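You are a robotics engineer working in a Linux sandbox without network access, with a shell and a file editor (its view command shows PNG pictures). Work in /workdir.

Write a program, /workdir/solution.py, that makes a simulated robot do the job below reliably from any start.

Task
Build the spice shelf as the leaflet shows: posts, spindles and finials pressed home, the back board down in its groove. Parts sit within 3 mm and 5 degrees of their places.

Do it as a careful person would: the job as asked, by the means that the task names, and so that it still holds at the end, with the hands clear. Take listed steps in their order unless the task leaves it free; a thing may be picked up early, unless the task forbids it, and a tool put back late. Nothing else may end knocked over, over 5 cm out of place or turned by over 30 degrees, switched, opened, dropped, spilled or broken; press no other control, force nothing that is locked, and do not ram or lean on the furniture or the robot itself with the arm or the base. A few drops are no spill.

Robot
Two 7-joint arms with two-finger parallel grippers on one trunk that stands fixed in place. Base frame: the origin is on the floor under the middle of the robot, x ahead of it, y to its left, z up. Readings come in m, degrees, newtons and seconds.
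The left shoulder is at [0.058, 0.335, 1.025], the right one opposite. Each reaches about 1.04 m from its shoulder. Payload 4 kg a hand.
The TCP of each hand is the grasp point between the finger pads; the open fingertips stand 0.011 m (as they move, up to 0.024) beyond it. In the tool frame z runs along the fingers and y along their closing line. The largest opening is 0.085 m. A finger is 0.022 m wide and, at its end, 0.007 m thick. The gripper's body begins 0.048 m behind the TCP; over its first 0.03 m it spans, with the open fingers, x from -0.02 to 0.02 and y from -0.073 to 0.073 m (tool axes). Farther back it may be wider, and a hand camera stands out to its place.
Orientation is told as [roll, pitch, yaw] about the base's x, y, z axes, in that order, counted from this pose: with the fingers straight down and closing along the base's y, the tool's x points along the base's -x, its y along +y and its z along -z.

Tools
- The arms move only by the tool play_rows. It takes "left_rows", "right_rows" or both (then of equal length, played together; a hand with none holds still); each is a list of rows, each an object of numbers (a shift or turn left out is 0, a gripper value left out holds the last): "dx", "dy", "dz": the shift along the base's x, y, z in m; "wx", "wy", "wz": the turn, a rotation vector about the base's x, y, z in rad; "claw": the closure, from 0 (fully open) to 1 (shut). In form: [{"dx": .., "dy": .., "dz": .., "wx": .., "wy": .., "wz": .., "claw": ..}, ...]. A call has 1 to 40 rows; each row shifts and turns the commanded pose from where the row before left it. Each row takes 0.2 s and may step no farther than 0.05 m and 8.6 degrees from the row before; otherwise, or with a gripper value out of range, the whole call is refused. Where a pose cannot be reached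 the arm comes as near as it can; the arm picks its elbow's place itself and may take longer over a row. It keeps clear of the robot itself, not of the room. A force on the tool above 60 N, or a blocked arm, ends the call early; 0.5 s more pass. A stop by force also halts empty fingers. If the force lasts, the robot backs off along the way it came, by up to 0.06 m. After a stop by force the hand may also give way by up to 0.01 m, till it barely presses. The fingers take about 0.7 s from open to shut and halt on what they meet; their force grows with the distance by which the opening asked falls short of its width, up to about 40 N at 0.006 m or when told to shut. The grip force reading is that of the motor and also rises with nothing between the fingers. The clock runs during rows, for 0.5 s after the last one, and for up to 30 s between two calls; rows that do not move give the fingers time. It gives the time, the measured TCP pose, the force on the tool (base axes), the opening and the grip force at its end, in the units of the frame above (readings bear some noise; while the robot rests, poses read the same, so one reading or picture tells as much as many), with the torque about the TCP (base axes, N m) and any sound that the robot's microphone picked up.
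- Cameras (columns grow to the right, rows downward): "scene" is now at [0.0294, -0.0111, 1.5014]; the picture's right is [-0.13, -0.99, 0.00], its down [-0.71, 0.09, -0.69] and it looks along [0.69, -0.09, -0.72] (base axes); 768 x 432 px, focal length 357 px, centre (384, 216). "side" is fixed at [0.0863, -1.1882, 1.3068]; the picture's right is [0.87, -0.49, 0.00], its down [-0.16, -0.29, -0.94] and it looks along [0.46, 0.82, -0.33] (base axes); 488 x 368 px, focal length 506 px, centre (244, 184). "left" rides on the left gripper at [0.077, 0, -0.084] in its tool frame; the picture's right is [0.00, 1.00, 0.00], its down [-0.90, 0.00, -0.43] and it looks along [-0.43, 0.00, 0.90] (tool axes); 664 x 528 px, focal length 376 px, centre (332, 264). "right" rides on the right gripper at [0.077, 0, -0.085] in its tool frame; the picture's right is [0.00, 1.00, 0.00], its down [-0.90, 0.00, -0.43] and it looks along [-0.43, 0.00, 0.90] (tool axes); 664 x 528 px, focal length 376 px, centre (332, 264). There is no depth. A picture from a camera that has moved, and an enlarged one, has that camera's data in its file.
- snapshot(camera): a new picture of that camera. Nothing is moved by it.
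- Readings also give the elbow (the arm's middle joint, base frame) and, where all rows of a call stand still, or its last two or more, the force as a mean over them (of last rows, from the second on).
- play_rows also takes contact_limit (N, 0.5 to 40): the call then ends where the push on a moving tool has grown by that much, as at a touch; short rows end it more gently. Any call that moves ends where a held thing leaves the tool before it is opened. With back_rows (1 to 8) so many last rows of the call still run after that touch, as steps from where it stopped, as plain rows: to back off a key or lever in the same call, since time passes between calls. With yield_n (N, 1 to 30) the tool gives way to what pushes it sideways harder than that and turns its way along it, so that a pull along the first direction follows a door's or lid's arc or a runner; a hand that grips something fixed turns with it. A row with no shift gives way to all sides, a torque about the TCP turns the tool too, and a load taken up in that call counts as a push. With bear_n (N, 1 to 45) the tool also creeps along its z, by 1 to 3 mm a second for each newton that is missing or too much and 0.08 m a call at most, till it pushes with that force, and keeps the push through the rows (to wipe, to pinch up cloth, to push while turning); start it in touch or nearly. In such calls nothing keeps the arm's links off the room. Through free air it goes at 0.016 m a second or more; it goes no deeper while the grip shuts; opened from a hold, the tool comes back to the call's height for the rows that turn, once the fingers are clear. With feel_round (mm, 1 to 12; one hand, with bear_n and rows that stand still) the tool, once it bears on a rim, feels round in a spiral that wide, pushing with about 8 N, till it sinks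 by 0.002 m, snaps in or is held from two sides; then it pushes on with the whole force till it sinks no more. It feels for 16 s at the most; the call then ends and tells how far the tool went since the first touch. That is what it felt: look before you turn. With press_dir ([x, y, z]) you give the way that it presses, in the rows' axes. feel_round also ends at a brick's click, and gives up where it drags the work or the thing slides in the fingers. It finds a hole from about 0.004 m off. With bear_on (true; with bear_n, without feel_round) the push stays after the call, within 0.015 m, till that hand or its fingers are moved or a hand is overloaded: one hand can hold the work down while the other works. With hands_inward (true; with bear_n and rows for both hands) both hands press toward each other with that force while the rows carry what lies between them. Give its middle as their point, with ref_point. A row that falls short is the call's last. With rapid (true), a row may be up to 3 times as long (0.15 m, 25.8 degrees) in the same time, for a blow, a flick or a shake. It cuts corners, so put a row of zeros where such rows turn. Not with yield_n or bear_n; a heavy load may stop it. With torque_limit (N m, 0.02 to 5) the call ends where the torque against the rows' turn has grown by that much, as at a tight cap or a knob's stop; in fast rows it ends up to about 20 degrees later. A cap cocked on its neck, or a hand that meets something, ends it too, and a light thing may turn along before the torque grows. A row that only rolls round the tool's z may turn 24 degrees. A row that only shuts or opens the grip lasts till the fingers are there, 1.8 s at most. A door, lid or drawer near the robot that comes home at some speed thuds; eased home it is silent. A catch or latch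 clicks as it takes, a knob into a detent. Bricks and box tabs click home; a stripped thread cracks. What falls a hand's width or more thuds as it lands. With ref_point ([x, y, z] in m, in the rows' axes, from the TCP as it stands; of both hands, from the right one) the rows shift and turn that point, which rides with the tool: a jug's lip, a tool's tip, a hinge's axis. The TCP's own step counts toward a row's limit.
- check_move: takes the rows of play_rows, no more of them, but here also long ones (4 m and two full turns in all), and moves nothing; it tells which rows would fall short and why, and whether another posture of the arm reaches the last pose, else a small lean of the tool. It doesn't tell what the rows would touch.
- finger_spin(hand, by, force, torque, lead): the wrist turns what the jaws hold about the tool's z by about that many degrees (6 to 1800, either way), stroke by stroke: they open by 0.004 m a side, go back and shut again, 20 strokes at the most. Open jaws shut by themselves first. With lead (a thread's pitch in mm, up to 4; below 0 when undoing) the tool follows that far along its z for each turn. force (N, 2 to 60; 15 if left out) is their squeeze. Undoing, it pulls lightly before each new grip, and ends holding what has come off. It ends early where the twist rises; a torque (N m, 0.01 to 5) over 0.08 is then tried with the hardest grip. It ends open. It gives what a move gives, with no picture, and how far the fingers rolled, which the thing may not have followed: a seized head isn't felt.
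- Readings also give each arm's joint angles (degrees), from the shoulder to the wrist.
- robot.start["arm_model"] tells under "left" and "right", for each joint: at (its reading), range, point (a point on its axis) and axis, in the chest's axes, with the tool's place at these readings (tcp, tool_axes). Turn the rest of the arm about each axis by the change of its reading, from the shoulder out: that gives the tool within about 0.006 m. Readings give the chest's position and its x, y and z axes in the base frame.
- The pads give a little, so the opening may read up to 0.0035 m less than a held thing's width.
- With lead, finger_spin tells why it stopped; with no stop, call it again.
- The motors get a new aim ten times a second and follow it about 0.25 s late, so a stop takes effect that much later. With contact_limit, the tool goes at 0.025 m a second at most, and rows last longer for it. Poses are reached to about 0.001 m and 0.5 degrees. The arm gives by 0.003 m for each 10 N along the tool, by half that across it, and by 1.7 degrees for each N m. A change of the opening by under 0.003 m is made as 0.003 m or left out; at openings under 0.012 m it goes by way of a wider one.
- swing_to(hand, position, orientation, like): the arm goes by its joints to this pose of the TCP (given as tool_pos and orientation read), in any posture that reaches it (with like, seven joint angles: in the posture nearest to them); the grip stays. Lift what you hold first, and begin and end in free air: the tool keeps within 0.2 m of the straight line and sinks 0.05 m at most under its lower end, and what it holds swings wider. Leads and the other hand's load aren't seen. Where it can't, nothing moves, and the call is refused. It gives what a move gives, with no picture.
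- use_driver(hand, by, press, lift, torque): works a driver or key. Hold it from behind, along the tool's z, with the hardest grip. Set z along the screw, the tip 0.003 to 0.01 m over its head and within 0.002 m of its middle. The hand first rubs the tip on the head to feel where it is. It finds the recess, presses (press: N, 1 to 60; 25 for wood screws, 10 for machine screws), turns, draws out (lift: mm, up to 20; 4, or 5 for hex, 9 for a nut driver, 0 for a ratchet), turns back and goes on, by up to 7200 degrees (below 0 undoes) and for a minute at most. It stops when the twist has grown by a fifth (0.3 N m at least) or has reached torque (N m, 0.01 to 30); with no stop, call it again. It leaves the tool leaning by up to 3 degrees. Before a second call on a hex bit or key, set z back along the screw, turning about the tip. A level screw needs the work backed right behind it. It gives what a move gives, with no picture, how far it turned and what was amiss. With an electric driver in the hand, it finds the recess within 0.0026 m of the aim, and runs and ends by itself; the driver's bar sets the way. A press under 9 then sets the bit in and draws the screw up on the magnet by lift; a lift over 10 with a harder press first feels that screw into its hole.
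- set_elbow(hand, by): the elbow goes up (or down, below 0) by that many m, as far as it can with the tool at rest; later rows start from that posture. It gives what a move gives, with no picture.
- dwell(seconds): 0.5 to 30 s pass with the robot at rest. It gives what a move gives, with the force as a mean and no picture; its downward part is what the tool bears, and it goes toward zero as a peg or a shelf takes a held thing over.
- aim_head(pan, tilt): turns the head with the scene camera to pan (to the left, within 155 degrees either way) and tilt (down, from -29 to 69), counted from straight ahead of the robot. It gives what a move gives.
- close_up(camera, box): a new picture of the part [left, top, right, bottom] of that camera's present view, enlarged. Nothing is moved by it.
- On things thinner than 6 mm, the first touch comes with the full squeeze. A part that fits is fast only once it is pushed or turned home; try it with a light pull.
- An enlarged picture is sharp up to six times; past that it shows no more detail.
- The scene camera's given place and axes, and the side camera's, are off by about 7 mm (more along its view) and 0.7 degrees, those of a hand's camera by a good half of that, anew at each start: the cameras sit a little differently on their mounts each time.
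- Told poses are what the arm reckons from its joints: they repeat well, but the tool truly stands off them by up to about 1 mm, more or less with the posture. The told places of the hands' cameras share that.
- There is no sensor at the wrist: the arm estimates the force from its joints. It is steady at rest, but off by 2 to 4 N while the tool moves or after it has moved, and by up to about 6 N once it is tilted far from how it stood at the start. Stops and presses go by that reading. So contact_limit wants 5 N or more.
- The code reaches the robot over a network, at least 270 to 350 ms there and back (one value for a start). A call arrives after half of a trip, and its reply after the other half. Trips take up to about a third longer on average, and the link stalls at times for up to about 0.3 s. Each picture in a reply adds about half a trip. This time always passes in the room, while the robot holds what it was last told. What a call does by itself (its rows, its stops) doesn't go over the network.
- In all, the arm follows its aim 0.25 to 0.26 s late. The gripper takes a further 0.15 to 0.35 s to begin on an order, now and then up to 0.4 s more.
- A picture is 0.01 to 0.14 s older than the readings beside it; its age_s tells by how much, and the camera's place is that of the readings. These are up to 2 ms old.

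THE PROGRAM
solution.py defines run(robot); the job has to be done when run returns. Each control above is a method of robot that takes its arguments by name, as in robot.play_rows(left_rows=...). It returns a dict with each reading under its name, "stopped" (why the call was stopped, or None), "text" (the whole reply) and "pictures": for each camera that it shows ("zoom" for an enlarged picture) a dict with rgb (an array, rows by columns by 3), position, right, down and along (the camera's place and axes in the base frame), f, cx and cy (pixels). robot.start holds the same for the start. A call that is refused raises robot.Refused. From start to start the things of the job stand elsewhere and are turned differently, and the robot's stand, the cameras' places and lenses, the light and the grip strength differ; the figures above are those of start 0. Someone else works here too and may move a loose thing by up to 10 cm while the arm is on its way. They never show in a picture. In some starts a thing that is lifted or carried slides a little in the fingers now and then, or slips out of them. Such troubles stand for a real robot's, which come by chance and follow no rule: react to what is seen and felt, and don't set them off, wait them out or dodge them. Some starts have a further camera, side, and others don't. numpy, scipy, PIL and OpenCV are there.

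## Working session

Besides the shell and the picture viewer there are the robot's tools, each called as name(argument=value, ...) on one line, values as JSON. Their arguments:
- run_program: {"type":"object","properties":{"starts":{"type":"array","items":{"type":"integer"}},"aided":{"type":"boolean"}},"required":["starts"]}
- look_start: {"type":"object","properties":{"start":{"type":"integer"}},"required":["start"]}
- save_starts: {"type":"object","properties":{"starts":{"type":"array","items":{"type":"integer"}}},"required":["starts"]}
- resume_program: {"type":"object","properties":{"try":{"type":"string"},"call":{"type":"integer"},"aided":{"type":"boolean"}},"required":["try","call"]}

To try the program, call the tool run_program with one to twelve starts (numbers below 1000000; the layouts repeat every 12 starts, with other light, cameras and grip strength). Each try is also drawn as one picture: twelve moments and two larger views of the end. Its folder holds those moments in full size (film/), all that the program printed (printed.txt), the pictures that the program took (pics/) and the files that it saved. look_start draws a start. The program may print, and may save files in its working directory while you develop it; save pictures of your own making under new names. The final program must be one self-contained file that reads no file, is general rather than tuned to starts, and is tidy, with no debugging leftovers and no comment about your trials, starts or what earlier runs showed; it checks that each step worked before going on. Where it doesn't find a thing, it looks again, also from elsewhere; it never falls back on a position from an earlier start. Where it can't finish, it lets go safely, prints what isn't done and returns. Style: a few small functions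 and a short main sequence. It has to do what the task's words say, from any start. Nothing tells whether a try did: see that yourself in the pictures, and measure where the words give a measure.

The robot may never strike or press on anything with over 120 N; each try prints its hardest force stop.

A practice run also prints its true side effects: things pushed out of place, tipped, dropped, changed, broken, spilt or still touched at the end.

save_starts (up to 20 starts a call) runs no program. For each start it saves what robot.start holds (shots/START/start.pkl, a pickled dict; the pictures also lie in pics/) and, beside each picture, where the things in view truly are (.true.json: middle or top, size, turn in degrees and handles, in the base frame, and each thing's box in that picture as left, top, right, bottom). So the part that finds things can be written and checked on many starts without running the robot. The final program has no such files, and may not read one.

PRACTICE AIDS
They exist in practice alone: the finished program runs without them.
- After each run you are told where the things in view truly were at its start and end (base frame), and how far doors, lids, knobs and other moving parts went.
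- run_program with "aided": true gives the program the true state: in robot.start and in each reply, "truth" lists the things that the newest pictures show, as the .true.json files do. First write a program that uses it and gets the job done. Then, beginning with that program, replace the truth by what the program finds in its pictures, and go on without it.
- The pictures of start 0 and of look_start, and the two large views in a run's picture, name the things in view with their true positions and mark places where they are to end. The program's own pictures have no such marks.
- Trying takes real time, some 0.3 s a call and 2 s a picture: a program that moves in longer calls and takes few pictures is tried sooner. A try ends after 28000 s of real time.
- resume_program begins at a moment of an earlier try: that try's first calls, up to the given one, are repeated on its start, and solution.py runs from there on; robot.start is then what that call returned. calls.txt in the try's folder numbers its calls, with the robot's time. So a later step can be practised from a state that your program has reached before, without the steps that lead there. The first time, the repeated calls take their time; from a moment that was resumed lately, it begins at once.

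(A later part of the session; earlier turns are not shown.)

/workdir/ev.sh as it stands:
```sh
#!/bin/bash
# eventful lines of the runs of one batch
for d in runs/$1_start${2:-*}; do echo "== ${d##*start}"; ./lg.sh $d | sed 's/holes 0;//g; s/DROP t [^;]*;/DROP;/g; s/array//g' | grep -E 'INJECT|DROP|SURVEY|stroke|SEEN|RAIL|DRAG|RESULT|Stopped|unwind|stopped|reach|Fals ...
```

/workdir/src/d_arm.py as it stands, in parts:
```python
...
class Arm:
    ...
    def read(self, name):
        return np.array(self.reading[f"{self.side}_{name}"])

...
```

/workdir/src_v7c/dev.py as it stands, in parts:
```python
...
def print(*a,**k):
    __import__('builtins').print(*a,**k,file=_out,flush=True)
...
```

```bash
cd /workdir; cp -r src src_v8; ./ev.sh 031 '*' 300; echo; for s in 760 761 762 763 764 766 768 769 770 771; do ./ev.sh 030 $s 260; done
```

```text
== 765
follow [-1.6 0.4] 0.03;follow [-1.5 3] 0.26;SEEN 11 finial None [-44 -330 -7] err [2 3 1] 0
pr 3.2 [-80 -220 -8] [-0.14 0.99 0];shift [5.5 1.3 0];likely [[-76, -218, -8]];follow [3.5 -2.3] -0.42;follow [-3.7 2.9] 0.34;SURVEY 17 3 [-75 -218 -8] [-0.15 0.99 0] [0.88 0.46] 0.225
pr relay 7.6 [66 -314 -8] [0.09 -1 0];shift [2 -4.9 0];follow [1.4 -2.1] -0.01;likely [[68, -316, -8]];follow [2.2 -2.7] -0.31;unwind [-44 83 -78 40 27 77 81];unwound [35 10 46 96 -31 25 29];follow [-3 -0.1] 0.0;SURVEY 25 3 [67 -314 -8] [0.09 -1 0] [0.82 0.42] 0.24
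pr relay 7.6 [67 -314 -8] [0.09 -1 0];unwind [45 81 82 45 -30 77 -77];unwound [37 10 49 96 -34 25 31]
pr 3.2 [-80 -220 -8] [0.14 -0.99 0];touch [-0.5 0.2 5.8];feel r t 316.2 p [-60 -157.7 36.6] F [-0.2 -0.9 8.8] w 18.9 [-0.0044, -0.0016, -0.0042];pressed [-7 1.6 -7.7] False
pr 0.1 [-38 -162 24];unwind [79 77 78 116 -128 20 51];unwound [37 10 49 96 -33 25 30];SEEN 30 post False [-38 -162 29] err [32 -8 20] -90;SEEN 31 post False [-38 -162 29] err [32 -7 20] -90;likely [[-66, -156, 4]];follow [-0.9 -3.1] -0.02;SURVEY 35 3 [-66 -155 8] [-0.97 0.24 -0.01] [0.63 0.35] 0.121
pr relay 6.0 [-66 -155 8] [-0.97 0.24 -0.01];unwind [79 80 87 78 -34 65 -68];unwound [37 10 49 97 -35 25 32]
sl 0.6 [-40 370 16];touch [0.4 -0.2 6.7];feel l t 653.8 p [-37.3 80 33.6] F [0.8 0.6 -1.1] w 12.8 [0.0002, 0.0006, -0.0062] stopped in row 10 : sank;SNAP
rl 1.0 [-111 -0 0];pressed [0 0.1 -0.1] False
fr 1.2 [-44 -330 -7];shift [-3.4 0.4 -0];shift [-3.4 0.4 -0];pressed [1 1.3 -3.6] False
fr 0.3 [-38 -162 68];tamp [0.3 -0.8 -0.2];tamped [0.2 -0.7 -1.4] True;board [108.1 2.3 -18] [0 0 0.03];lean 6.75
== 767
pr 3.1 [-90 -310 -8] [0.01 1 0];touch [-0.3 0.4 9.3];feel r t 132.5 p [-53.4 147.2 36] F [-2.2 2.3 4] w 18.6 [-0.0018, -0.0036, -0.0084] stopped in row 10 : sank;SNAP
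pr relay 6.5 [48 -385 -8] [0.97 -0.23 0];shift [1.7 9.2 0];likely [[50, -375, -8]];unwind [-52 84 -83 45 32 75 78];unwound [37 10 48 96 -32 25 29];follow [0.9 1.7] 0.0;SURVEY 16 3 [50 -375 -8] [0.97 -0.23 0] [0.77 0.41] 0.27
pr relay 6.5 [50 -375 -8] [0.97 -0.23 0];unwind [43 81 84 51 -32 74 -75];unwound [40 10 52 97 -34 25 31]
pr 3.2 [-90 -310 -8] [0.01 1 0];SEEN 18 post False [-90 -305 -8] err [-15 -1 0] 0;shift [15.4 -0.1 0];likely [[-75, -310, -8]];SURVEY 23 3 [-75 -310 -8] [-0 1 0] [0.87 0.46] 0.248
pr 3.2 [-75 -310 -8] [-0 1 0];unwind [68 81 91 84 -38 65 -64];unwound [38 10 50 96 -32 25 30];likely [[-75, -375, -8]];SURVEY 28 3 [-74 -374 -8] [0.04 1 0] [0.85 0.44] 0.253
pr 3.2 [-74 -374 -8] [0.04 1 0];unwind [60 80 88 82 -35 64 -66];unwound [38 10 49 97 -34 25 31];SNAP
rl 1.0 [-110 0 -0];pressed [0.1 -0 0] False
fr 1.7 [-118 -258 -7];play r t 717.9 p [-33.7 -161.2 86.9] F [-1.9 0.3 4] w 20.1 heard: pop;play r t 723.7 p [-33.4 -162.1 85.3] F [-0.9 0.9 0.1] w 20.1 heard: pop;pressed [1.5 -0.6 0.2] False
fr 0.3 [-38 -162 68];tamp [0.4 0.5 2.3];tamped [0.3 0.1 1] True;board [110 0.7 -18] [0 0 0.02];lean 7.250000000000001
== 772
rl 0.9 [-110 0 -0];pressed [0 -0 0] False
== 773
pl 3.0 [-100 -300 -8] [0.44 0.9 0];shift [7.3 -4.1 0];likely [[-92, -304, -8]];SURVEY 10 3 [-93 -304 -8] [0.44 0.9 0] [0.82 0.43] 0.249
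rl 0.7 [-111 1 -0];DROP;The rail has slipped out of the fingers.;RAIL 42 [-111.8 -0 -0] [0 0 -0] [(([-111., 1., 1]), 0)];holes 0
rl 0.7 [-112 1 0];pressed [0 -0.3 -0.1] False
fl 1.3 [-34 -204 -7];pressed [0.6 -0 -2.5] False
fl 0.3 [-38 162 68];SEEN 49 finial True [-39 162 68] err [-1 0 -3] 0;tamp [0.6 -0.3 2.1];tamped [0.3 0 0.8] True
fl 1.2 [-110 -243 -7];pressed [0.5 -0.4 -3.8] False
fl 0.3 [-38 -162 68];SEEN 53 finial True [-38 -162 68] err [-1 1 -3] 0;tamp [0.1 -1 1.6];tamped [-0.5 -0.4 0.6] True;board [109.2 0.9 -18] [0 0 0.03];lean 0.0
== 774
pr relay 8.2 [40 -383 -8] [0.99 0.16 0];shift [-1.3 9.3 0];likely [[39, -373, -8]];follow [-2.8 -0.7] 0.05;unwind [-50 83 -82 50 31 73 77];unwound [37 10 48 96 -34 25 31];follow [2.6 2.9] 0.0;SURVEY 16 3 [40 -373 -8] [0.99 0.16 0] [0.78 0.38] 0.266;SEEN 16 post None [45 -372 -8] err [0 4 -0] 0
pr relay 8.2 [40 -373 -8] [0.99 0.16 0];unwind [50 80 83 56 -31 72 -74];unwound [38 10 50 96 -34 25 31];shift [-0.3 -2.6 0];shift [-0.3 -2.6 0]
pr 3.2 [-80 -300 -8] [0.1 -0.99 0];SEEN 18 post True [-79 -303 -8] err [-0 3 1] 0;follow [0.2 3] 0.07;touch [0.3 0.1 3.3];SNAP
sl 1.5 [-40 232 16];shift [-0.9 -5.5 0];follow [-1.3 -4.9] -0.14;likely [[-40, 232, 16]];SURVEY 25 3 [-40 232 16] [0.77 0.53] 0.086
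sl 1.0 [-40 232 16];unwind [-52 78 -77 71 25 63 77];unwound [37 10 48 96 -33 25 30];SNAP
rl 0.8 [-110 0 -0];pressed [-0.2 -0.3 0] False
fr 1.7 [-93 -230 -7];unwind [-82 30 -74 84 -151 -87 154];unwound [36 10 48 97 -33 24 31];SNAP;board [109.7 0.1 -18] [0 0 -0.04];lean 7.75
== 775
pl 3.0 [-80 -300 -8] [-1 -0.09 0];shift [1.4 -13.2 0];likely [[-79, -313, -8]];SURVEY 10 3 [-79 -313 -8] [-0.99 -0.11 0] [0.82 0.49] 0.264
pl 3.0 [-79 -313 -8] [-0.99 -0.11 0];SEEN 11 post False [-84 -314 -8] err [-11 65 0] 0;SEEN 12 post False [-84 -314 -8] err [-11 65 0] 0;likely [[-76, -375, -8]];SURVEY 16 3 [-76 -375 -8] [0.73 -0.68 0] [0.81 0.48] 0.245
pl 5.1 [-80 -300 -8] [0.82 0.58 0];shift [-8.2 12 0];likely [[-88, -288, -8]];SURVEY 22 3 [-88 -288 -8] [0.82 0.57 0] [0.86 0.47] 0.242
pl 3.3 [78 -394 -8] [-0.29 0.96 0];shift [-9.9 -3.5 0];likely [[68, -397, -8]];SURVEY 30 3 [68 -397 -8] [-0.29 0.96 0] [0.78 0.51] 0.272
rl 0.7 [-111 0 0];pressed [0.3 -0.8 0.2] False
== 776
pr 3.1 [-80 -300 -8] [0.08 1 0];shift [9.6 -0.4 0];likely [[-70, -301, -8]];SURVEY 13 3 [-70 -301 -8] [0.08 1 0] [0.92 0.51] 0.251
pr relay 7.4 [90 -327 -8] [0.39 -0.92 0];shift [-9.4 -2.9 0];likely [[80, -331, -8]];SURVEY 21 3 [79 -331 -8] [0.39 -0.92 0] [0.9 0.51] 0.248
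sl 0.7 [35 301 16];touch [0 -0.1 6.8];feel l t 474.3 p [-41.3 42.7 33.3] F [-0.2 -1.1 -1] w 12.7 [-0.0021, 0.0018, -0.0004] stopped in row 10 : sank;SNAP
rl 1.1 [-110 -0 0];pressed [0.5 -0 -0.1] False
fl 2.2 [-118 -201 -7];pressed [1 0.1 -3.7] False
fl 0.5 [-38 162 68];tamp [0.1 -0.3 2.3];tamped [0 -0.1 0.8] True
fr 1.7 [-10 -235 -7];pressed [0.3 0.2 -3.7] False
fr 0.2 [-38 -162 68];SEEN 57 finial True [-39 -162 68] err [-1 -1 -3] 0;tamp [0.1 0.1 1.9];tamped [0.1 -0.2 0.7] True;board [109.4 0.4 -18] [0 0 0.11];lean 6.75
== 778
pr 3.1 [-80 -360 -8] [0.09 1 0];shift [-7.3 2.9 0];likely [[-87, -359, -8]];SURVEY 13 3 [-87 -359 -8] [0.09 1 0] [0.75 0.31] 0.246
pr 3.1 [-87 -359 -8] [0.09 1 0];follow [-2.7 -0.4] -0.15;touch [1.1 0.5 11.2];feel r t 172.5 p [-56.3 150.1 38.8] F [-2.2 -0 1.9] w 18.9 [-0.0048, -0.0004, -0.0082] stopped in row 10 : sank;SNAP
pr 3.2 [103 -318 -8] [-0.88 0.48 0];shift [6.9 9.8 0];likely [[111, -308, -8]];follow [3.8 0.2] 0.0;SURVEY 21 3 [108 -308 -8] [-0.88 0.48 0] [0.8 0.39] 0.255
rl 0.9 [-111 0 -0];pressed [0.4 -0.4 0.1] False
== 780
pr relay 7.4 [107 -348 -8] [0.51 -0.86 0];shift [-8.3 -5.3 0];likely [[98, -353, -8]];SURVEY 19 3 [98 -353 -8] [0.51 -0.86 0] [0.83 0.45] 0.245
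pr 3.2 [-90 -220 -8] [0.03 1 0];shift [-7.8 0.8 0];likely [[-98, -220, -8]];unwind [-69 75 -76 84 23 58 78];unwound [36 10 48 96 -33 25 31];SURVEY 25 3 [-98 -220 -8] [0.04 1 0] [0.86 0.45] 0.234
pr 3.2 [-98 -220 -8] [0.04 1 0];unwind [70 79 88 88 -34 62 -66];unwound [38 10 49 96 -33 25 30];SNAP
rr 1.3 [-110 0 0];pressed [0.1 -0.7 0] False
== 781
pr 6.7 [117 -380 -8] [-0.11 0.99 0];shift [-11.2 -1.9 0];likely [[105, -382, -8]];SURVEY 16 3 [105 -382 -8] [-0.1 0.99 0] [0.85 0.48] 0.262
sl 0.7 [-40 324 16];touch [-0.3 0.4 6.8];feel l t 367.9 p [-40.9 1.1 33.8] F [1.3 0.8 2.5] w 12.9 [-0.0017, -0.0001, -0.0066] stopped in row 10 : sank;SNAP
rl 0.9 [-109 1 0];pressed [0.1 0.5 -0] False
fl 2.2 [-135 -265 -7];pressed [0.1 -0.3 -3.5] False
fl 0.3 [-38 162 68];tamp [0.4 -1 2.4];tamped [0.5 -0.4 1.3] True
fr 1.8 [15 -223 -7];pressed [0.1 0.3 -2.6] False
fr 0.3 [-38 -162 68];tamp [-0.2 -0.5 1.7];tamped [-0.3 -0.4 0.7] True;board [108.9 0.1 -18] [0 0 0.05];lean 7.0
== 782
pr 3.1 [-80 -360 -8] [-0.09 -1 0];shift [10.3 -0.6 0];likely [[-70, -361, -8]];SURVEY 13 3 [-70 -361 -8] [-0.1 -1 0] [0.84 0.47] 0.239
pr 3.2 [63 -405 -8] [-0.98 0.18 0];shift [3 9.8 0];likely [[65, -395, -8]];SURVEY 21 3 [65 -395 -8] [-0.98 0.19 0] [0.86 0.5] 0.266
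sl 0.7 [-40 324 16];touch [-0.2 0.2 6.5];feel l t 401.4 p [-39.3 1 33.4] F [1.5 0.4 -0.1] w 12.8 [0.0001, 0.0, -0.006] stopped in row 10 : sank;SNAP
rl 1.0 [-110 0 0];pressed [0.2 -0.1 -0.1] False
fr 5.7 [-100 -200 -8] [-0.7 0.71 0];play r t 626.5 p [-58 162.3 80.2] F [2.7 -0.4 0.9] w 20.0 heard: pop;pressed [-1.2 0.3 -0] False
fl 0.8 [-38 162 68];tamp [1.2 -0.2 2.5];tamped [0.8 -0.3 1.1] True
fr 1.7 [-102 -262 -7];pressed [0.6 0.3 -3.5] False
fr 0.3 [-38 -162 68];tamp [0.4 0.3 2.2];tamped [-0.5 -0.2 0.9] True;board [109 -0.6 -18] [0 0 0.04];lean 7.0
== 783
pr 3.1 [-80 -300 -8] [-0.01 1 0];SEEN 9 post False [-80 -295 -8] err [8 -0 0] 0;shift [-7.7 0.5 0];likely [[-88, -300, -8]];SURVEY 14 3 [-88 -300 -8] [-0 1 0] [0.84 0.46] 0.243
sl 0.7 [-40 324 16];touch [-0.1 0.1 6.3];feel l t 394.9 p [-40.9 1 33.4] F [-0 -0.8 0.9] w 12.7 [-0.0015, -0.0001, -0.0062] stopped in row 10 : sank;SNAP
rl 1.0 [-111 0 0];pressed [0.2 0 -0.2] False
fl 2.2 [-123 -236 -7];pressed [0 0.2 -4] False
fl 0.3 [-38 162 68];tamp [0.4 -0.5 2.3];tamped [0.2 -0.6 1.1] True
fr 1.7 [-12 -268 -7];pressed [-0.3 0.1 -3.5] False
fr 0.3 [-38 -162 68];tamp [1.2 0.6 2.3];tamped [1 0.5 1.1] True;board [108.9 0.7 -18] [0 0 0.05];lean 7.250000000000001

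== 760
sr 1.2 [-40 232 16];unwind [38 46 5 113 114 49 -161];unwound [36 10 47 96 -32 25 30];SNAP
rl 1.0 [-111 -0 0];pressed [0 0.2 -0.4] False
fr 1.9 [-69 -227 -7];pressed [0.2 0.3 -4.3] False
fl 0.8 [-38 162 68];tamp [-0 0.2 1.9];tamped [0.3 0.1 0.7] True
fr 5.7 [-100 -280 -8] [-0.65 0.76 0];pressed [-0.2 -0.6 -1.3] False
fr 0.3 [-38 -162 68];tamp [0.1 -0.1 2.3];tamped [-0.6 -0 1.1] True;board [109 -0 -18] [0 0 0.03];lean 7.0
== 761
pl 3.0 [-100 -300 -8] [0.44 0.9 0];shift [6.8 -3.5 0];likely [[-92, -304, -8]];SURVEY 10 3 [-94 -304 -8] [0.44 0.9 0] [0.89 0.46] 0.252
rl 0.7 [-111 0 0];pressed [0.5 0.1 -0.2] False
fl 1.3 [-34 -205 -7];pressed [0.2 0.6 -2.1] False
fl 0.3 [-38 162 68];SEEN 44 finial True [-39 162 68] err [-1 2 -2] 0;tamp [0.2 -0.2 2.6];tamped [0.1 -0.3 1.4] True
fl 1.2 [-110 -243 -7];pressed [0.1 -0.1 -2.9] False
fl 0.3 [-38 -162 68];SEEN 48 finial True [-39 -161 68] err [-0 1 -2] 0;tamp [-0.6 0.3 2.8];tamped [-0.7 0.4 1.6] True;board [109.1 1.1 -18] [0 0 0.07];lean 0.0
== 762
pr relay 8.2 [41 -383 -8] [0.99 0.16 0];shift [-1.2 10.1 0];likely [[39, -372, -8]];unwind [-50 85 -87 50 36 75 75];unwound [36 10 48 96 -32 25 30];SURVEY 16 3 [39 -372 -8] [0.99 0.16 0] [0.7 0.45] 0.296
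pr relay 8.1 [39 -372 -8] [0.99 0.16 0];unwind [50 80 84 56 -32 72 -74];unwound [40 10 51 96 -34 25 31]
rl 0.8 [-111 0 0];pressed [-0.1 0.2 -0.2] False
fl 1.9 [-131 -220 -7];SEEN 45 finial False [-131 -220 -7] err [-36 8 -0] 0;SEEN 46 finial False [-131 -220 -7] err [-37 8 -0] 0
fr 1.7 [-106 -281 -7];unwind [13 27 79 87 -27 87 30];unwound [37 10 49 96 -33 25 31];SNAP;board [109.7 0.9 -18] [0 0 -0.07];lean 7.0
== 763
pl 3.0 [-80 -300 -8] [-1 -0.09 0];shift [-0.5 8.5 0];likely [[-81, -291, -8]];SURVEY 10 3 [-81 -291 -8] [-1 -0.08 0] [0.74 0.47] 0.268
pl 3.3 [78 -394 -8] [-0.29 0.96 0];shift [-11.1 -3.8 0];likely [[66, -397, -8]];SURVEY 18 3 [66 -397 -8] [-0.29 0.96 0] [0.71 0.47] 0.279
rl 0.7 [-111 0 0];pressed [0.2 -0.2 -0.1] False
== 764
pr relay 8.0 [126 -305 -8] [-0.12 0.99 0];SEEN 8 post False [125 -300 -8] err [43 35 -0] 0;SEEN 9 post False [125 -300 -8] err [43 35 -0] 0;likely [[89, -221, -8]];SURVEY 13 3 [89 -221 -8] [-0.17 0.99 0] [0.87 0.47] 0.247
pr relay 7.4 [90 -326 -8] [0.39 -0.92 0];shift [-9.2 -3.6 0];likely [[80, -330, -8]];SURVEY 21 3 [80 -330 -8] [0.39 -0.92 0] [0.87 0.46] 0.231
rl 1.1 [-110 0 -0];pressed [0.1 0.1 -0.2] False
fl 2.2 [-118 -201 -7];pressed [1.1 -0.7 -2.7] False
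fl 0.6 [-38 162 68];tamp [0.3 -0.4 1.5];tamped [-0.2 -0.2 0.3] True
fr 1.7 [-10 -235 -7];pressed [0.6 0.4 -3.5] False
fr 0.2 [-38 -162 68];tamp [0.3 0.1 2.2];tamped [0.1 0.3 1.1] True;board [109.2 -0 -18] [0 0 0.08];lean 7.0
== 766
pr 3.2 [104 -318 -8] [-0.88 0.48 0];shift [-4.9 -9.2 0];follow [1.8 -0] 0.0;likely [[98, -327, -8]];SURVEY 16 3 [98 -327 -8] [-0.88 0.48 0] [0.86 0.43] 0.244
sl 0.7 [35 301 16];touch [0.2 0 6.5];feel l t 390.9 p [-41.7 41.8 33.6] F [0.9 -1.2 2.9] w 12.7 [-0.0027, 0.0011, 0.0002] stopped in row 10 : sank;SNAP
rl 0.9 [-110 -1 0];pressed [-0.3 0.2 -0] False
== 768
pr relay 7.4 [108 -348 -8] [0.51 -0.86 0];shift [-9 -5.6 0];likely [[98, -354, -8]];SURVEY 19 3 [98 -354 -8] [0.51 -0.86 0] [0.83 0.47] 0.242
sr 0.9 [-40 232 16];unwind [30 46 5 114 111 49 -161];unwound [37 10 48 96 -32 25 30];SNAP
sr 1.2 [-40 324 16];touch [0.1 0.3 7.1];feel r t 383.6 p [-45.6 1.6 30.7] F [2.7 0.1 -0.4] w 12.3 [-0.0025, -0.0009, -0.0014] heard: snap stopped in row 10 : sank;SNAP
rr 1.3 [-110 1 0];DROP;The rail has slipped out of the fingers.;RAIL 49 [-110.8 2 0] [-0 0 -1] [(([-112., 1., -0]), 0)];holes 0
rr 0.8 [-111 1 0];pressed [-0.1 0.2 0.2] False
fr 7.3 [-204 -107 -20] [0.76 -0.65 0];DROP;The finial has slipped out of the fingers.
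fr 1.2 [-30 -240 -7];pressed [0.5 0.3 -3.4] False
fr 0.3 [-38 -162 68];tamp [0 0.5 2.3];tamped [0.1 -0.2 1] True;board [109.3 0.2 -18] [0 0 0.12];lean 5.75
== 769
pr 3.2 [-80 -220 -8] [0.14 -0.99 0];shift [-4.9 -0.4 0];shift [-4.9 -0.4 0];DROP;The post has slipped out of the fingers.;likely [[-96, -148, -8]];SURVEY 14 3 [-96 -148 -8] [-0.02 -1 0] [0.74 0.31] 0.267
pr 6.8 [117 -380 -8] [-0.11 0.99 0];shift [-10.4 -1.4 0];likely [[107, -381, -8]];SURVEY 23 3 [107 -382 -8] [-0.11 0.99 0] [0.84 0.48] 0.268
sl 0.7 [-40 324 16];DROP;The spindle has slipped out of the fingers.;likely [[-36, 196, -11]];SURVEY 41 3 [-36 196 -11] [0.97 0.25 0] [0.98 0.53] 0.071
sr 6.2 [-80 -220 -11] [-0.37 -0.93 0];shift [3.7 -1.7 0];shift [3.7 -1.7 0];pressed [1.4 -0.3 -2.6] False
sr 0.9 [-38 0 22];unwind [69 55 54 109 -145 20 102];unwound [35 10 46 96 -32 25 30];tamp [0.8 -0.3 1.1];tamped [2.7 1.1 -0.4] True
rl 1.0 [-112 -0 0];pressed [-0.1 0.2 -0] False
fl 2.2 [-134 -265 -7];pressed [0.4 -0.5 -3.5] False
fl 0.3 [-38 162 68];tamp [0.3 -0.5 1.9];tamped [1 -0.5 1] True
fr 1.8 [15 -223 -7];pressed [0.4 -0.5 -3.6] False
fr 0.3 [-38 -162 68];tamp [-0 0.4 2];tamped [-0.3 0 0.8] True;board [108.9 -0.4 -18] [0 0 0.01];lean 7.499999999999999
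== 770
pr 3.1 [-80 -360 -8] [-0.1 -1 0];shift [-9.6 1.5 0];likely [[-89, -359, -8]];SURVEY 13 3 [-89 -359 -8] [-0.1 -1 0] [0.87 0.43] 0.241
pr 3.2 [63 -405 -8] [-0.98 0.18 0];shift [1.4 9.4 0];likely [[64, -396, -8]];SURVEY 21 3 [65 -395 -8] [-0.98 0.19 0] [0.89 0.48] 0.261
rl 1.0 [-111 -0 0];pressed [0.1 -0.4 -0.1] False
fr 5.7 [-100 -200 -8] [-0.7 0.71 0];pressed [0.8 0.6 2] False
fl 0.8 [-38 162 68];tamp [0.5 -0.7 2];tamped [-0 -0.5 0.9] True
fr 1.7 [-102 -262 -7];pressed [0.3 0.5 -3] False
fr 0.3 [-38 -162 68];SEEN 57 finial True [-39 -162 68] err [-1 -0 -3] 0;tamp [0.2 -0 2.4];tamped [-0.2 0.1 1.1] True;board [108.9 -0.4 -18] [0 0 -0];lean 7.0
== 771
rl 1.0 [-110 0 0];pressed [-0.4 0.2 -0.1] False
```

```bash
cd /workdir && grep -n -B14 -A22 "t 717.9" runs/031_start767/log.txt | cut -c1-200; echo ......; grep -n -B12 -A14 "t 626.5" runs/031_start782/log.txt | cut -c1-200; grep -c "pop" runs/0{24,30,31}_start*/log.txt | grep -v ":0"
```

```text
649-    play r t 703.4 p [-116.1 -256.2   40.3] off [ 0.  -0.   0.3] [ 0.1 -0.1  0.3] F [ 1.2 -0.   0.7] w 31.2 q [ 24  49  35  85 -32  56  29]
650-    play r t 705.9 p [-116.1 -255.9    9.9] off [ 0.   0.3 -0.1] [-0.2  0.1  0.2] F [0.5 0.1 1. ] w 31.2 q [ 23  52  34  86 -33  53  30]
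651-    grip r t 707.6 p [-116.  -255.9   10.1] off [ 0.1 -0.   0.2] [0. 0. 0.] F [0.5 0.1 1. ] w 20.1 q [ 23  52  34  86 -33  53  30]
652-  took 20.1 [-3.2  0.  28.1]
653-    view 60 | finial [-120 -256   -7] tilt 0
654-    play r t 711.9 p [ -69.4 -168.2  109.7] off [-0.1 -0.7 -0.4] [-0.3  0.1 -0.4] F [ 0.5 -0.1  0.2] w 20.1 q [ 29  51  37  66 -29  72  15]
655-    view 61 | finial [ -72 -168   93] tilt 0
656-  holes 2
657-  follow [0.1 0.2] 0.01
658-  inhand 61 [ 0 -1  0] tilt 0
659-    play r t 714.6 p [ -34.5 -161.8  102.4] off [ 0.4 -0.3  0.3] [ 0.2 -0.1  0.1] F [-0.2 -0.4  0.6] w 20.1 q [ 26  56  35  55 -30  76  14]
660-    play r t 716.5 p [ -35.3 -161.    86.6] off [-0.4  0.5  9.5] [ 0.2 -0.1  0.1] F [-0.5  0.2  0.7] w 20.1 q [ 27  57  36  57 -31  75  14] stopped in row 1 (right hand): the force on the tool cha
661-  touch [-0.4  0.5  1.5]
662-      push [0. 0. 0.] [ -35.3 -161.     4. ] [0. 0. 0.]
663:    play r t 717.9 p [ -33.7 -161.2   86.9] off [ 1.6 -0.2  3.3] [-0.  0. -0.] F [-1.9  0.3  4. ] w 20.1 q [ 26  57  36  56 -31  75  14] heard: pop
664-      push [-1.4  0.1  3.3] [ -33.7 -161.2    4.3] [-1.6  0.2 -3.3]
665-    play r t 719.3 p [ -34.1 -161.4   86.7] off [ 1.6 -0.4  6.1] [ 0.1 -0.2  0. ] F [-1.9  0.6  7.6] w 20.1 q [ 26  57  36  57 -31  74  14]
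666-      push [-1.4  0.4  6.9] [ -34.1 -161.4    4.1] [-1.6  0.4 -6.1]
667-    play r t 720.9 p [ -33.7 -161.    86.6] off [ 2.4 -0.2  9. ] [ 0.1 -0.4 -0. ] F [-1.9  0.1 11.4] w 20.1 q [ 27  57  36  57 -31  74  14]
668-      push [-1.4 -0.1 10.7] [ -33.7 -161.     4. ] [-2.4  0.2 -9. ]
669-    play r t 722.3 p [ -34.6 -161.    84.8] off [ 2.  -0.1 10.2] [ 0.2 -0.4  0.1] F [-3.7  0.5 14.1] w 20.1 q [ 27  57  36  57 -31  74  15] heard: snap
670-      push [-3.2  0.3 13.4] [ -34.6 -161.     2.2] [ -2.    0.1 -10.2]
671-    play r t 723.7 p [ -33.4 -162.1   85.3] off [ 1.2 -1.1  0.5] [-0. -0. -0.] F [-0.9  0.9  0.1] w 20.1 q [ 26  57  36  57 -31  74  15] heard: pop
672-  pressed [ 1.5 -0.6  0.2] False
673-    grip r t 725.1 p [ -33.7 -162.2   84.1] off [-0.3 -0.1 -1.2] [0. 0. 0.] F [-0.8  1.1 -0.5] w 32.7 q [ 26  57  36  57 -31  74  15] heard: snap
674-    play r t 727.1 p [ -34.3 -161.9  153.5] off [-0.7  0.7 -0.6] [-0.  0. -0.] F [ 0.8  0.6 -0.6] w 32.7 q [ 26  53  36  51 -29  82  12]
675-PLAN finial right direct w0 cost 0.3 part [ -38. -162.   68.] [0. 0. 1.] 
676-   pick p[ -38 -162  103] tilt 0 az 0 cam az 10 z 0.0 | place p[ -38 -162  103] tilt 0 az 0 cam az 10 z 0.0 | hold [ 0.  0. 46.]
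677-    grip r t 728.8 p [ -34.4 -161.9  153.3] off [-0.1  0.  -0.2] [0. 0. 0.] F [ 0.4  0.6 -0.4] w 0.0 q [ 26  53  36  51 -29  82  12]
678-    play r t 730.6 p [ -37.5 -161.9  152.6] off [ 0.5  0.1 -0.4] [-0.1  0.1  0.2] F [0.9 0.3 0.3] w 0.0 q [ 26  53  36  51 -28  83  12]
679-    view 62
680-  holes 3
681-  follow [-0.6  0.1] -0.08
682-      q finial [ -38.8 -162.    67.8] [0. 0. 1.] 0.98 0.52
683-  shift [-0.8 -0.   0. ]
684-    play r t 733.1 p [ -39.2 -162.5  115.6] off [-1.2 -0.5  0.6] [-0.1  0.1  0.2] F [ 0.9 -0.5  0.9] w 0.0 q [ 27  55  37  56 -30  78  14]
685-    play r t 734.7 p [ -37.6 -161.5  105.3] off [0.4 0.5 8.3] [-0.1  0.1 -0.3] F [ 0.5 -1.3  2. ] w 0.0 q [ 27  55  37  56 -30  77  14] stopped in row 1 (right hand): the force on the tool changed
......
568-    play r t 617.9 p [-57.  162.2  80.7] off [ 2.8  2.4 17.4] [ 0.5 -1.1 -0. ] F [-0.1 -2.1 19.6] w 20.0 q [ 61  57  25  69  20  30 -68]
569-      push [-2.8 -1.8 18.3] [-57.  162.2   3. ] [ -2.8  -2.4 -17.4]
570-    play r t 619.4 p [-57.5 162.3  80.3] off [ 3.1  3.1 20. ] [ 0.5 -1.3 -0. ] F [ 0.7 -2.1 22.6] w 20.0 q [ 62  58  26  70  20  30 -68]
571-      push [-2.  -1.8 21.3] [-57.5 162.3   2.6] [ -3.1  -3.1 -20. ]
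572-    play r t 620.8 p [-57.4 162.4  80.3] off [ 3.8  3.7 23. ] [ 0.4 -1.4 -0.1] F [ 0.5 -1.5 24.8] w 20.0 q [ 62  58  26  70  21  30 -69]
573-      push [-2.2 -1.2 23.5] [-57.4 162.4   2.6] [ -3.8  -3.7 -23. ]
574-    play r t 622.2 p [-57.5 162.5  80.3] off [ 4.4  4.2 26. ] [ 0.5 -1.6 -0.1] F [ 1.  -1.3 27.6] w 20.0 q [ 62  58  26  70  21  30 -69]
575-      push [-1.7 -1.  26.3] [-57.5 162.5   2.6] [ -4.4  -4.2 -26. ]
576-    play r t 623.6 p [-57.7 162.4  80.2] off [ 4.7  4.4 28.9] [ 0.8 -1.7 -0.1] F [ 1.  -2.2 30.7] w 20.0 q [ 62  58  26  70  21  29 -69]
577-      push [-1.7 -1.9 29.4] [-57.7 162.4   2.5] [ -4.7  -4.4 -28.9]
578-    play r t 625.0 p [-57.7 162.4  80.2] off [ 5.2  4.9 31.9] [ 0.9 -1.9 -0. ] F [-0.5 -2.3 33.9] w 20.0 q [ 62  58  27  70  21  29 -69]
579-      push [-3.2 -2.  32.6] [-57.7 162.4   2.5] [ -5.2  -4.9 -31.9]
580:    play r t 626.5 p [-58.  162.3  80.2] off [-0.3 -0.1  0. ] [-0.1  0.  -0.2] F [ 2.7 -0.4  0.9] w 20.0 q [ 62  58  27  70  20  29 -69] heard: pop
581-  pressed [-1.2  0.3 -0. ] False
582-    grip r t 627.9 p [-57.1 162.3  80. ] off [ 0.9 -0.  -0.2] [-0.1  0.   0. ] F [ 2.2 -0.3 -0.8] w 31.9 q [ 62  58  27  70  20  29 -69] heard: snap
583-    play r t 629.9 p [-56.4 161.5 149.6] off [ 0.7 -0.1 -0.4] [ 0.1 -0.  -0. ] F [ 1.   0.4 -1.2] w 31.9 q [ 61  52  25  67  20  36 -64]
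584-PLAN finial left direct w0 cost 0.8 part [-38. 162.  68.] [0. 0. 1.] 
585-   pick p[-38 162 103] tilt 0 az 0 cam az -20 z 0.0 | place p[-38 162 103] tilt 0 az 0 cam az -20 z 0.0 | hold [ 0.  0. 46.]
586-    play r t 636.0 p [-326.  -548.6  301.5] off [0.2 0.7 1. ] [ 0.1 -0.1 -0. ] F [-0.8  0.4 -1. ] w 31.9 q [-13  15  32  86  -8  81  11]
587-    grip l t 637.4 p [-324.7  611.4  301. ] off [ 0.1  0.1 -0.1] [0. 0. 0.] F [ 0.8 -0.7 -1. ] w 0.0 q [-45  15 -10  85   3  81   0]
588-    play l t 642.2 p [-38.5 161.7 152. ] off [-0.5 -0.3 -1. ] [ 0.  -0.2  0.1] F [ 0.7 -0.7 -1.7] w 0.0 q [ 10  55 -23  45  19  83  -6]
589-    view 53
590-  holes 3
591-  follow [0.1 0.1] -0.09
592-      q finial [-39.1 162.6  67.8] [0. 0. 1.] 0.96 0.54
593-  shift [-1.1  0.6  0. ]
594-    play l t 644.7 p [-38.1 161.9 115.4] off [-0.1 -0.1  0.4] [-0.1  0.3  0.2] F [ 1.2 -0.1 -1.4] w 0.0 q [ 10  57 -23  48  19  78  -7]
runs/031_start767/log.txt:2
runs/031_start782/log.txt:1
```

```bash
cd /workdir && cat runs/0[123]*_start*/log.txt | grep -o "heard: [a-z, ]*" | sed 's/ stopped in.*//; s/ the .*//' | sort | uniq -c | sort -rn; grep -l "pop" runs/0[123]*_start*/log.txt; python3 - <<'E'
import glob,re
for f in sorted(glob.glob('/workdir/runs/0[123]*_start*/log.txt')):
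    s=open(f).read()
    if 'The shelf is built' in s or 'RESULT' in s:
        n=len(re.findall(r'heard:[^\n]*?snap',s));p=len(re.findall(r'heard:[^\n]*?pop',s))
        if 'The shelf is built' in s: print(f.split('/')[-2][:3]+f.split('start')[1].split('/')[0].rjust(4),n,p,end=' | ')
E
```

```text
    945 heard: snap
     10 heard: pop
      8 heard: snap stops so far
      6 heard: thud
      5 heard: pop stops so far
      3 heard: snap, snap
      2 heard: thud, thud
      1 heard: snap, snap stops so far
runs/011_start0/log.txt
runs/011_start6/log.txt
runs/014_start15/log.txt
runs/017_start211/log.txt
runs/020_start302/log.txt
runs/020_start305/log.txt
runs/020_start311/log.txt
runs/022_start501/log.txt
runs/022_start509/log.txt
runs/031_start767/log.txt
runs/031_start782/log.txt
014  16 11 0 | 014  22 11 0 | 014  23 11 0 | 014  25 11 0 | 014  32 11 0 | 014  41 11 0 | 014   9 11 0 | 017 200 11 0 | 017 201 11 0 | 017 202 11 0 | 017 203 11 0 | 017 204 11 0 | 017 205 11 0 | 017 209 11 0 | 017 210 11 0 | 017 211 11 1 | 020 301 11 0 | 020 302 12 1 | 020 303 11 0 | 020 304 11 0 | 020 305 11 1 | 020 307 11 0 | 020 308 11 0 | 020 310 11 0 | 020 311 12 1 | 024 600 11 0 | 024 601 11 0 | 024 602 11 0 | 024 603 11 0 | 024 604 11 0 | 024 605 11 0 | 024 606 11 0 | 024 607 11 0 | 024 608 11 0 | 024 609 11 0 | 024 610 11 0 | 024 611 11 0 | 030 760 11 0 | 030 761 11 0 | 030 762 11 0 | 030 763 11 0 | 030 764 11 0 | 030 766 11 0 | 030 768 11 0 | 030 769 11 0 | 030 770 11 0 | 030 771 11 0 | 031 765 11 0 | 031 767 13 2 | 031 772 11 0 | 031 773 11 0 | 031 774 11 0 | 031 775 11 0 | 031 776 11 0 | 031 778 11 0 | 031 780 11 0 | 031 781 11 0 | 031 782 12 1 | 031 783 11 0 | 
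```

```bash
cd /workdir && for r in 014_start15 017_start211 020_start302 020_start305 020_start311 022_start501 022_start509; do echo "== $r"; grep -n -E "heard|^PLAN|pressed|tamped" runs/$r/log.txt | grep -B2 -A4 "pop" | sed -E 's/ off \[.*heard/ heard/; s/ stops so far.*//; s/stopped in.*//' | cut -c1-130; done
```

```text
== 014_start15
261:PLAN spindle left direct w14 cost 0.9 part [-40. 324.  16.] [0. 0. 1.] 
268:PLAN spindle left direct w14 cost 0.9 part [ 29. 310.  16.] [0. 0. 1.] 
286:    play l t 381.6 p [-41.4 -76.1  51.1] heard: pop 
309:  pressed [-1.8  2.8 -2.6] False
312:PLAN spindle right direct w0 cost 0.6 part [-38. -80.  22.] [0. 0. 1.] 
349:  tamped [  8.2   6.9 -30.7] False
351:PLAN spindle left direct w14 cost 1.4 part [ 35. 347.  16.] [0. 0. 1.] 
== 017_start211
387:  pressed [ 0.3 -0.9  0.7] False
390:PLAN finial left direct w20 cost 1.2 part [ -83. -221.   -7.] [0. 0. 1.] 
408:    play l t 440.2 p [-34.7 161.7  86.2] heard: pop 
415:    play l t 444.5 p [-34.5 161.8  83.9] heard: snap
418:  pressed [ 0.5  0.3 -0.3] True
421:PLAN finial left direct w20 cost 1.2 part [-128. -260.   -7.] [0. 0. 1.] 
455:  pressed [ 0.2  0.1 -3. ] False
== 020_start302
593:PLAN finial right direct w20 cost 1.9 part [-102. -262.   -7.] [0. 0. 1.] 
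624:    play r t 708.0 p [-39.2 161.4  88.6] heard: snap
626:    play r t 709.4 p [-38.4 161.5  88.5] heard: pop
627:  pressed [0.4 0.2 0.3] False
628:    grip r t 710.8 p [-38.4 161.4  88.4] heard: snap
630:PLAN finial left direct w0 cost 0.8 part [-38. 162.  68.] [0. 0. 1.] 
666:  tamped [-0.5 -0.1  1.5] False
== 020_start305
487:  pressed [-0.  -0.2 -0.3] False
490:PLAN finial left direct w20 cost 1.3 part [ -34. -205.   -7.] [0. 0. 1.] 
515:    play l t 559.8 p [-33.7 161.4  89.2] heard: pop
522:    play l t 569.3 p [-34.9 162.   87.4] heard: snap, snap
525:  pressed [-0.1  0.6  2.3] True
528:PLAN finial left direct w20 cost 1.2 part [-110. -243.   -7.] [0. 0. 1.] 
557:    play l t 601.7 p [ -38.5 -162.1   82.9] heard: snap
== 020_start311
520:PLAN finial right direct w20 cost 1.7 part [-118. -258.   -7.] [0. 0. 1.] 
550:    play r t 571.8 p [ -35.  -161.1   84.9] heard: snap
552:    play r t 573.1 p [ -34.9 -161.8   84.7] heard: pop
553:  pressed [-0.  -0.4 -0.8] False
554:    grip r t 574.6 p [ -34.9 -161.8   84.7] heard: snap
556:PLAN finial right direct w0 cost 0.3 part [ -38. -162.   68.] [0. 0. 1.] 
589:  tamped [-0.6  0.5  1.3] False
== 022_start501
716:PLAN rail left direct w20 cost 1.0 part [-110.    0.    0.] [0. 0. 1.] 
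752:PLAN finial right direct w20 cost 3.7 part [-195.   11.  -20.] [ 0.78 -0.62  0.  ] 
773:    play r t 826.8 p [-54.7 162.3  75.7] heard: pop 
782:    play r t 832.4 p [-56.2 161.7  73.5] heard: snap, snap
785:  pressed [-0.1 -0.5 -1.1] True
788:PLAN finial right direct w20 cost 1.1 part [ -45. -330.   -7.] [0. 0. 1.] 
819:    play r t 866.3 p [ -35.  -162.1   85.2] heard: snap
== 022_start509
627:PLAN rail left direct w22 cost 2.3 part [19.  9. 17.] [ 0.55 -0.08  0.83] 
660:PLAN finial left direct w20 cost 1.2 part [ -34. -205.   -7.] [0. 0. 1.] 
680:    play l t 699.8 p [-35.3 162.3  87.2] heard: pop 
687:    play l t 704.0 p [-35.4 162.   84.8] heard: snap, snap
690:  pressed [ 0.1  0.1 -0.5] True
693:PLAN finial left direct w20 cost 1.2 part [-110. -243.   -7.] [0. 0. 1.] 
727:  pressed [ 1.2 -0.2 -2.5] False
```

```bash
cd /workdir && sed -n 404,420p runs/017_start211/log.txt | cut -c1-330; cat runs/0[23]*_start*/log.txt | grep -E "snap|pop" | sed 's/.* q \[[^]]*\]//' | sed -E 's/[-0-9.]+/N/g' | sort | uniq -c | sort -rn | head -20 | cut -c1-330; grep -n "heard\|snapped" src/*.py | cut -c1-170
```

```text
  holes 2
  follow [-0.5 -1.1] -0.02
  inhand 41 [ 1  0 -1] tilt 0
    play l t 438.3 p [-35.  161.4 101.2] off [ 0.  -0.  -0.5] [0.  0.  0.1] F [-0.5 -0.5 -0.1] w 20.0 q [-25  32  10  97  -7  51   3]
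    play l t 440.2 p [-34.7 161.7  86.2] off [0.3 0.2 9.5] [0.  0.1 0.1] F [-1.2  0.5  1. ] w 20.0 q [-25  34  10  98  -7  49   3] heard: pop stopped in row 1 (left hand): the force on the tool changed by as much as was asked; the commanded pose now lies on the row's line, as far along as the tool got
  touch [0.3 0.2 1.5]
      push [0. 0. 0.] [-34.7 161.7   4. ] [0. 0. 0.]
    play l t 441.6 p [-34.3 161.6  86.1] off [ 0.4 -0.1  2.9] [-0.  -0.1 -0. ] F [-1.6  0.6  6. ] w 20.0 q [-25  34  10  98  -7  48   3]
      push [-0.4  0.1  5. ] [-34.3 161.6   3.9] [-0.4  0.1 -2.9]
    play l t 443.1 p [-33.9 161.5  86.3] off [ 0.9 -0.3  6.1] [-0.1 -0.3 -0. ] F [-2.3  0.8 11.7] w 20.0 q [-25  34  10  98  -7  48   3]
      push [-1.1  0.3 10.7] [-33.9 161.5   4.1] [-0.9  0.3 -6.1]
    play l t 444.5 p [-34.5 161.8  83.9] off [ 0.7 -0.1  6.7] [-0.  -0.2 -0. ] F [-3.8  0.8 13. ] w 20.0 q [-25  34  10  98  -7  48   3] heard: snap
      push [-2.6  0.3 12. ] [-34.5 161.8   1.7] [-0.7  0.1 -6.7]
    play l t 445.9 p [-34.5 161.8  84.4] off [-0.   0.   0.5] [ 0.   0.1 -0. ] F [-1.1 -0.4  2.7] w 20.0 q [-25  34  10  98  -7  48   3]
  pressed [ 0.5  0.3 -0.3] True
    grip l t 447.3 p [-34.5 161.9  83.3] off [-0.1  0.1 -1.1] [0.  0.1 0. ] F [-0.8  0.2  1.3] w 31.6 q [-25  34  10  98  -7  48   3]
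    play l t 449.2 p [-34.2 161.9 127.8] off [ 0.4  0.1 -0.5] [-0.  -0.1  0. ] F [-0.   0.4  0.9] w 31.6 q [-25  30  10  95  -6  55   2]
    659  heard: snap
      6  heard: pop
      4  heard: snap stops so far: N
      4  heard: snap stopped in row N (left hand): the force on the tool changed by as much as was asked; the commanded pose now lies on the row's line, as far along as the tool got
      3  heard: snap, snap
      2  the right tool went since the first touch: [N, N, N] heard: snap stopped in row N (right hand): it sank and bears again, or is held from two sides; the commanded pose is now the measured one
      2  the left tool went since the first touch: [N, N, N] heard: snap stopped in row N (left hand): it sank and bears again, or is held from two sides; the commanded pose is now the measured one
      1  heard: snap stopped in row N (right hand): the force on the tool changed by as much as was asked; the commanded pose now lies on the row's line, as far along as the tool got
      1  heard: pop stopped in row N (right hand): the force on the tool changed by as much as was asked; the commanded pose now lies on the row's line, as far along as the tool got
      1  heard: pop stopped in row N (left hand): the force on the tool changed by as much as was asked; the commanded pose now lies on the row's line, as far along as the tool got
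src/d_arm.py:68:        self.heard, self.load, self.hold, self.picked, self.tried = "", None, None, None, []
src/d_arm.py:107:    def snapped(self):
src/d_arm.py:108:        """Whether a part has been heard to snap home, and not to pop out again."""
src/d_arm.py:109:        return self.heard.rfind("snap") > self.heard.rfind("pop")
src/d_arm.py:177:        self.heard += self.reading["text"]
src/d_arm.py:218:        return self.snapped or "it sank" in self.reading["text"]
src/d_arm.py:221:        """Presses down bit by bit, giving way to side loads, till a snap is heard, or the push has
src/d_arm.py:222:        grown by a force, or the tool is down at a height; then eases off. True if it snapped."""
src/d_arm.py:227:            if self.snapped or load[2] > force or self.pose[2, 3] < floor:
src/d_arm.py:231:        return self.snapped
src/g_steps.py:119:    tool, arm.heard = plan.placing(), ""
src/g_steps.py:125:        return arm.snapped or arm.pose[2, 3] < tool[2, 3] + 0.004
src/g_steps.py:141:    arm.heard = ""
src/g_steps.py:145:    print('  tamped', mm(arm.pose[:3, 3] - plan.pick[:3, 3]), arm.snapped) #dev
src/g_steps.py:155:    snapped = plan.arm.push(30 if inside else 20, plan.placing()[2, 3] - 0.0025)
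src/g_steps.py:156:    print('  pressed', mm((plan.arm.pose - plan.placing())[:3, 3]), snapped) #dev
src/g_steps.py:157:    if not (inside or snapped):
src/g_steps.py:162:    return snapped or tamp(bench, plan.part)
src/g_steps.py:233:    arm.heard = ""
src/g_steps.py:239:    print('  pressed', mm(arm.pose[:3, 3] - tool[:3, 3]), arm.snapped) #dev
```

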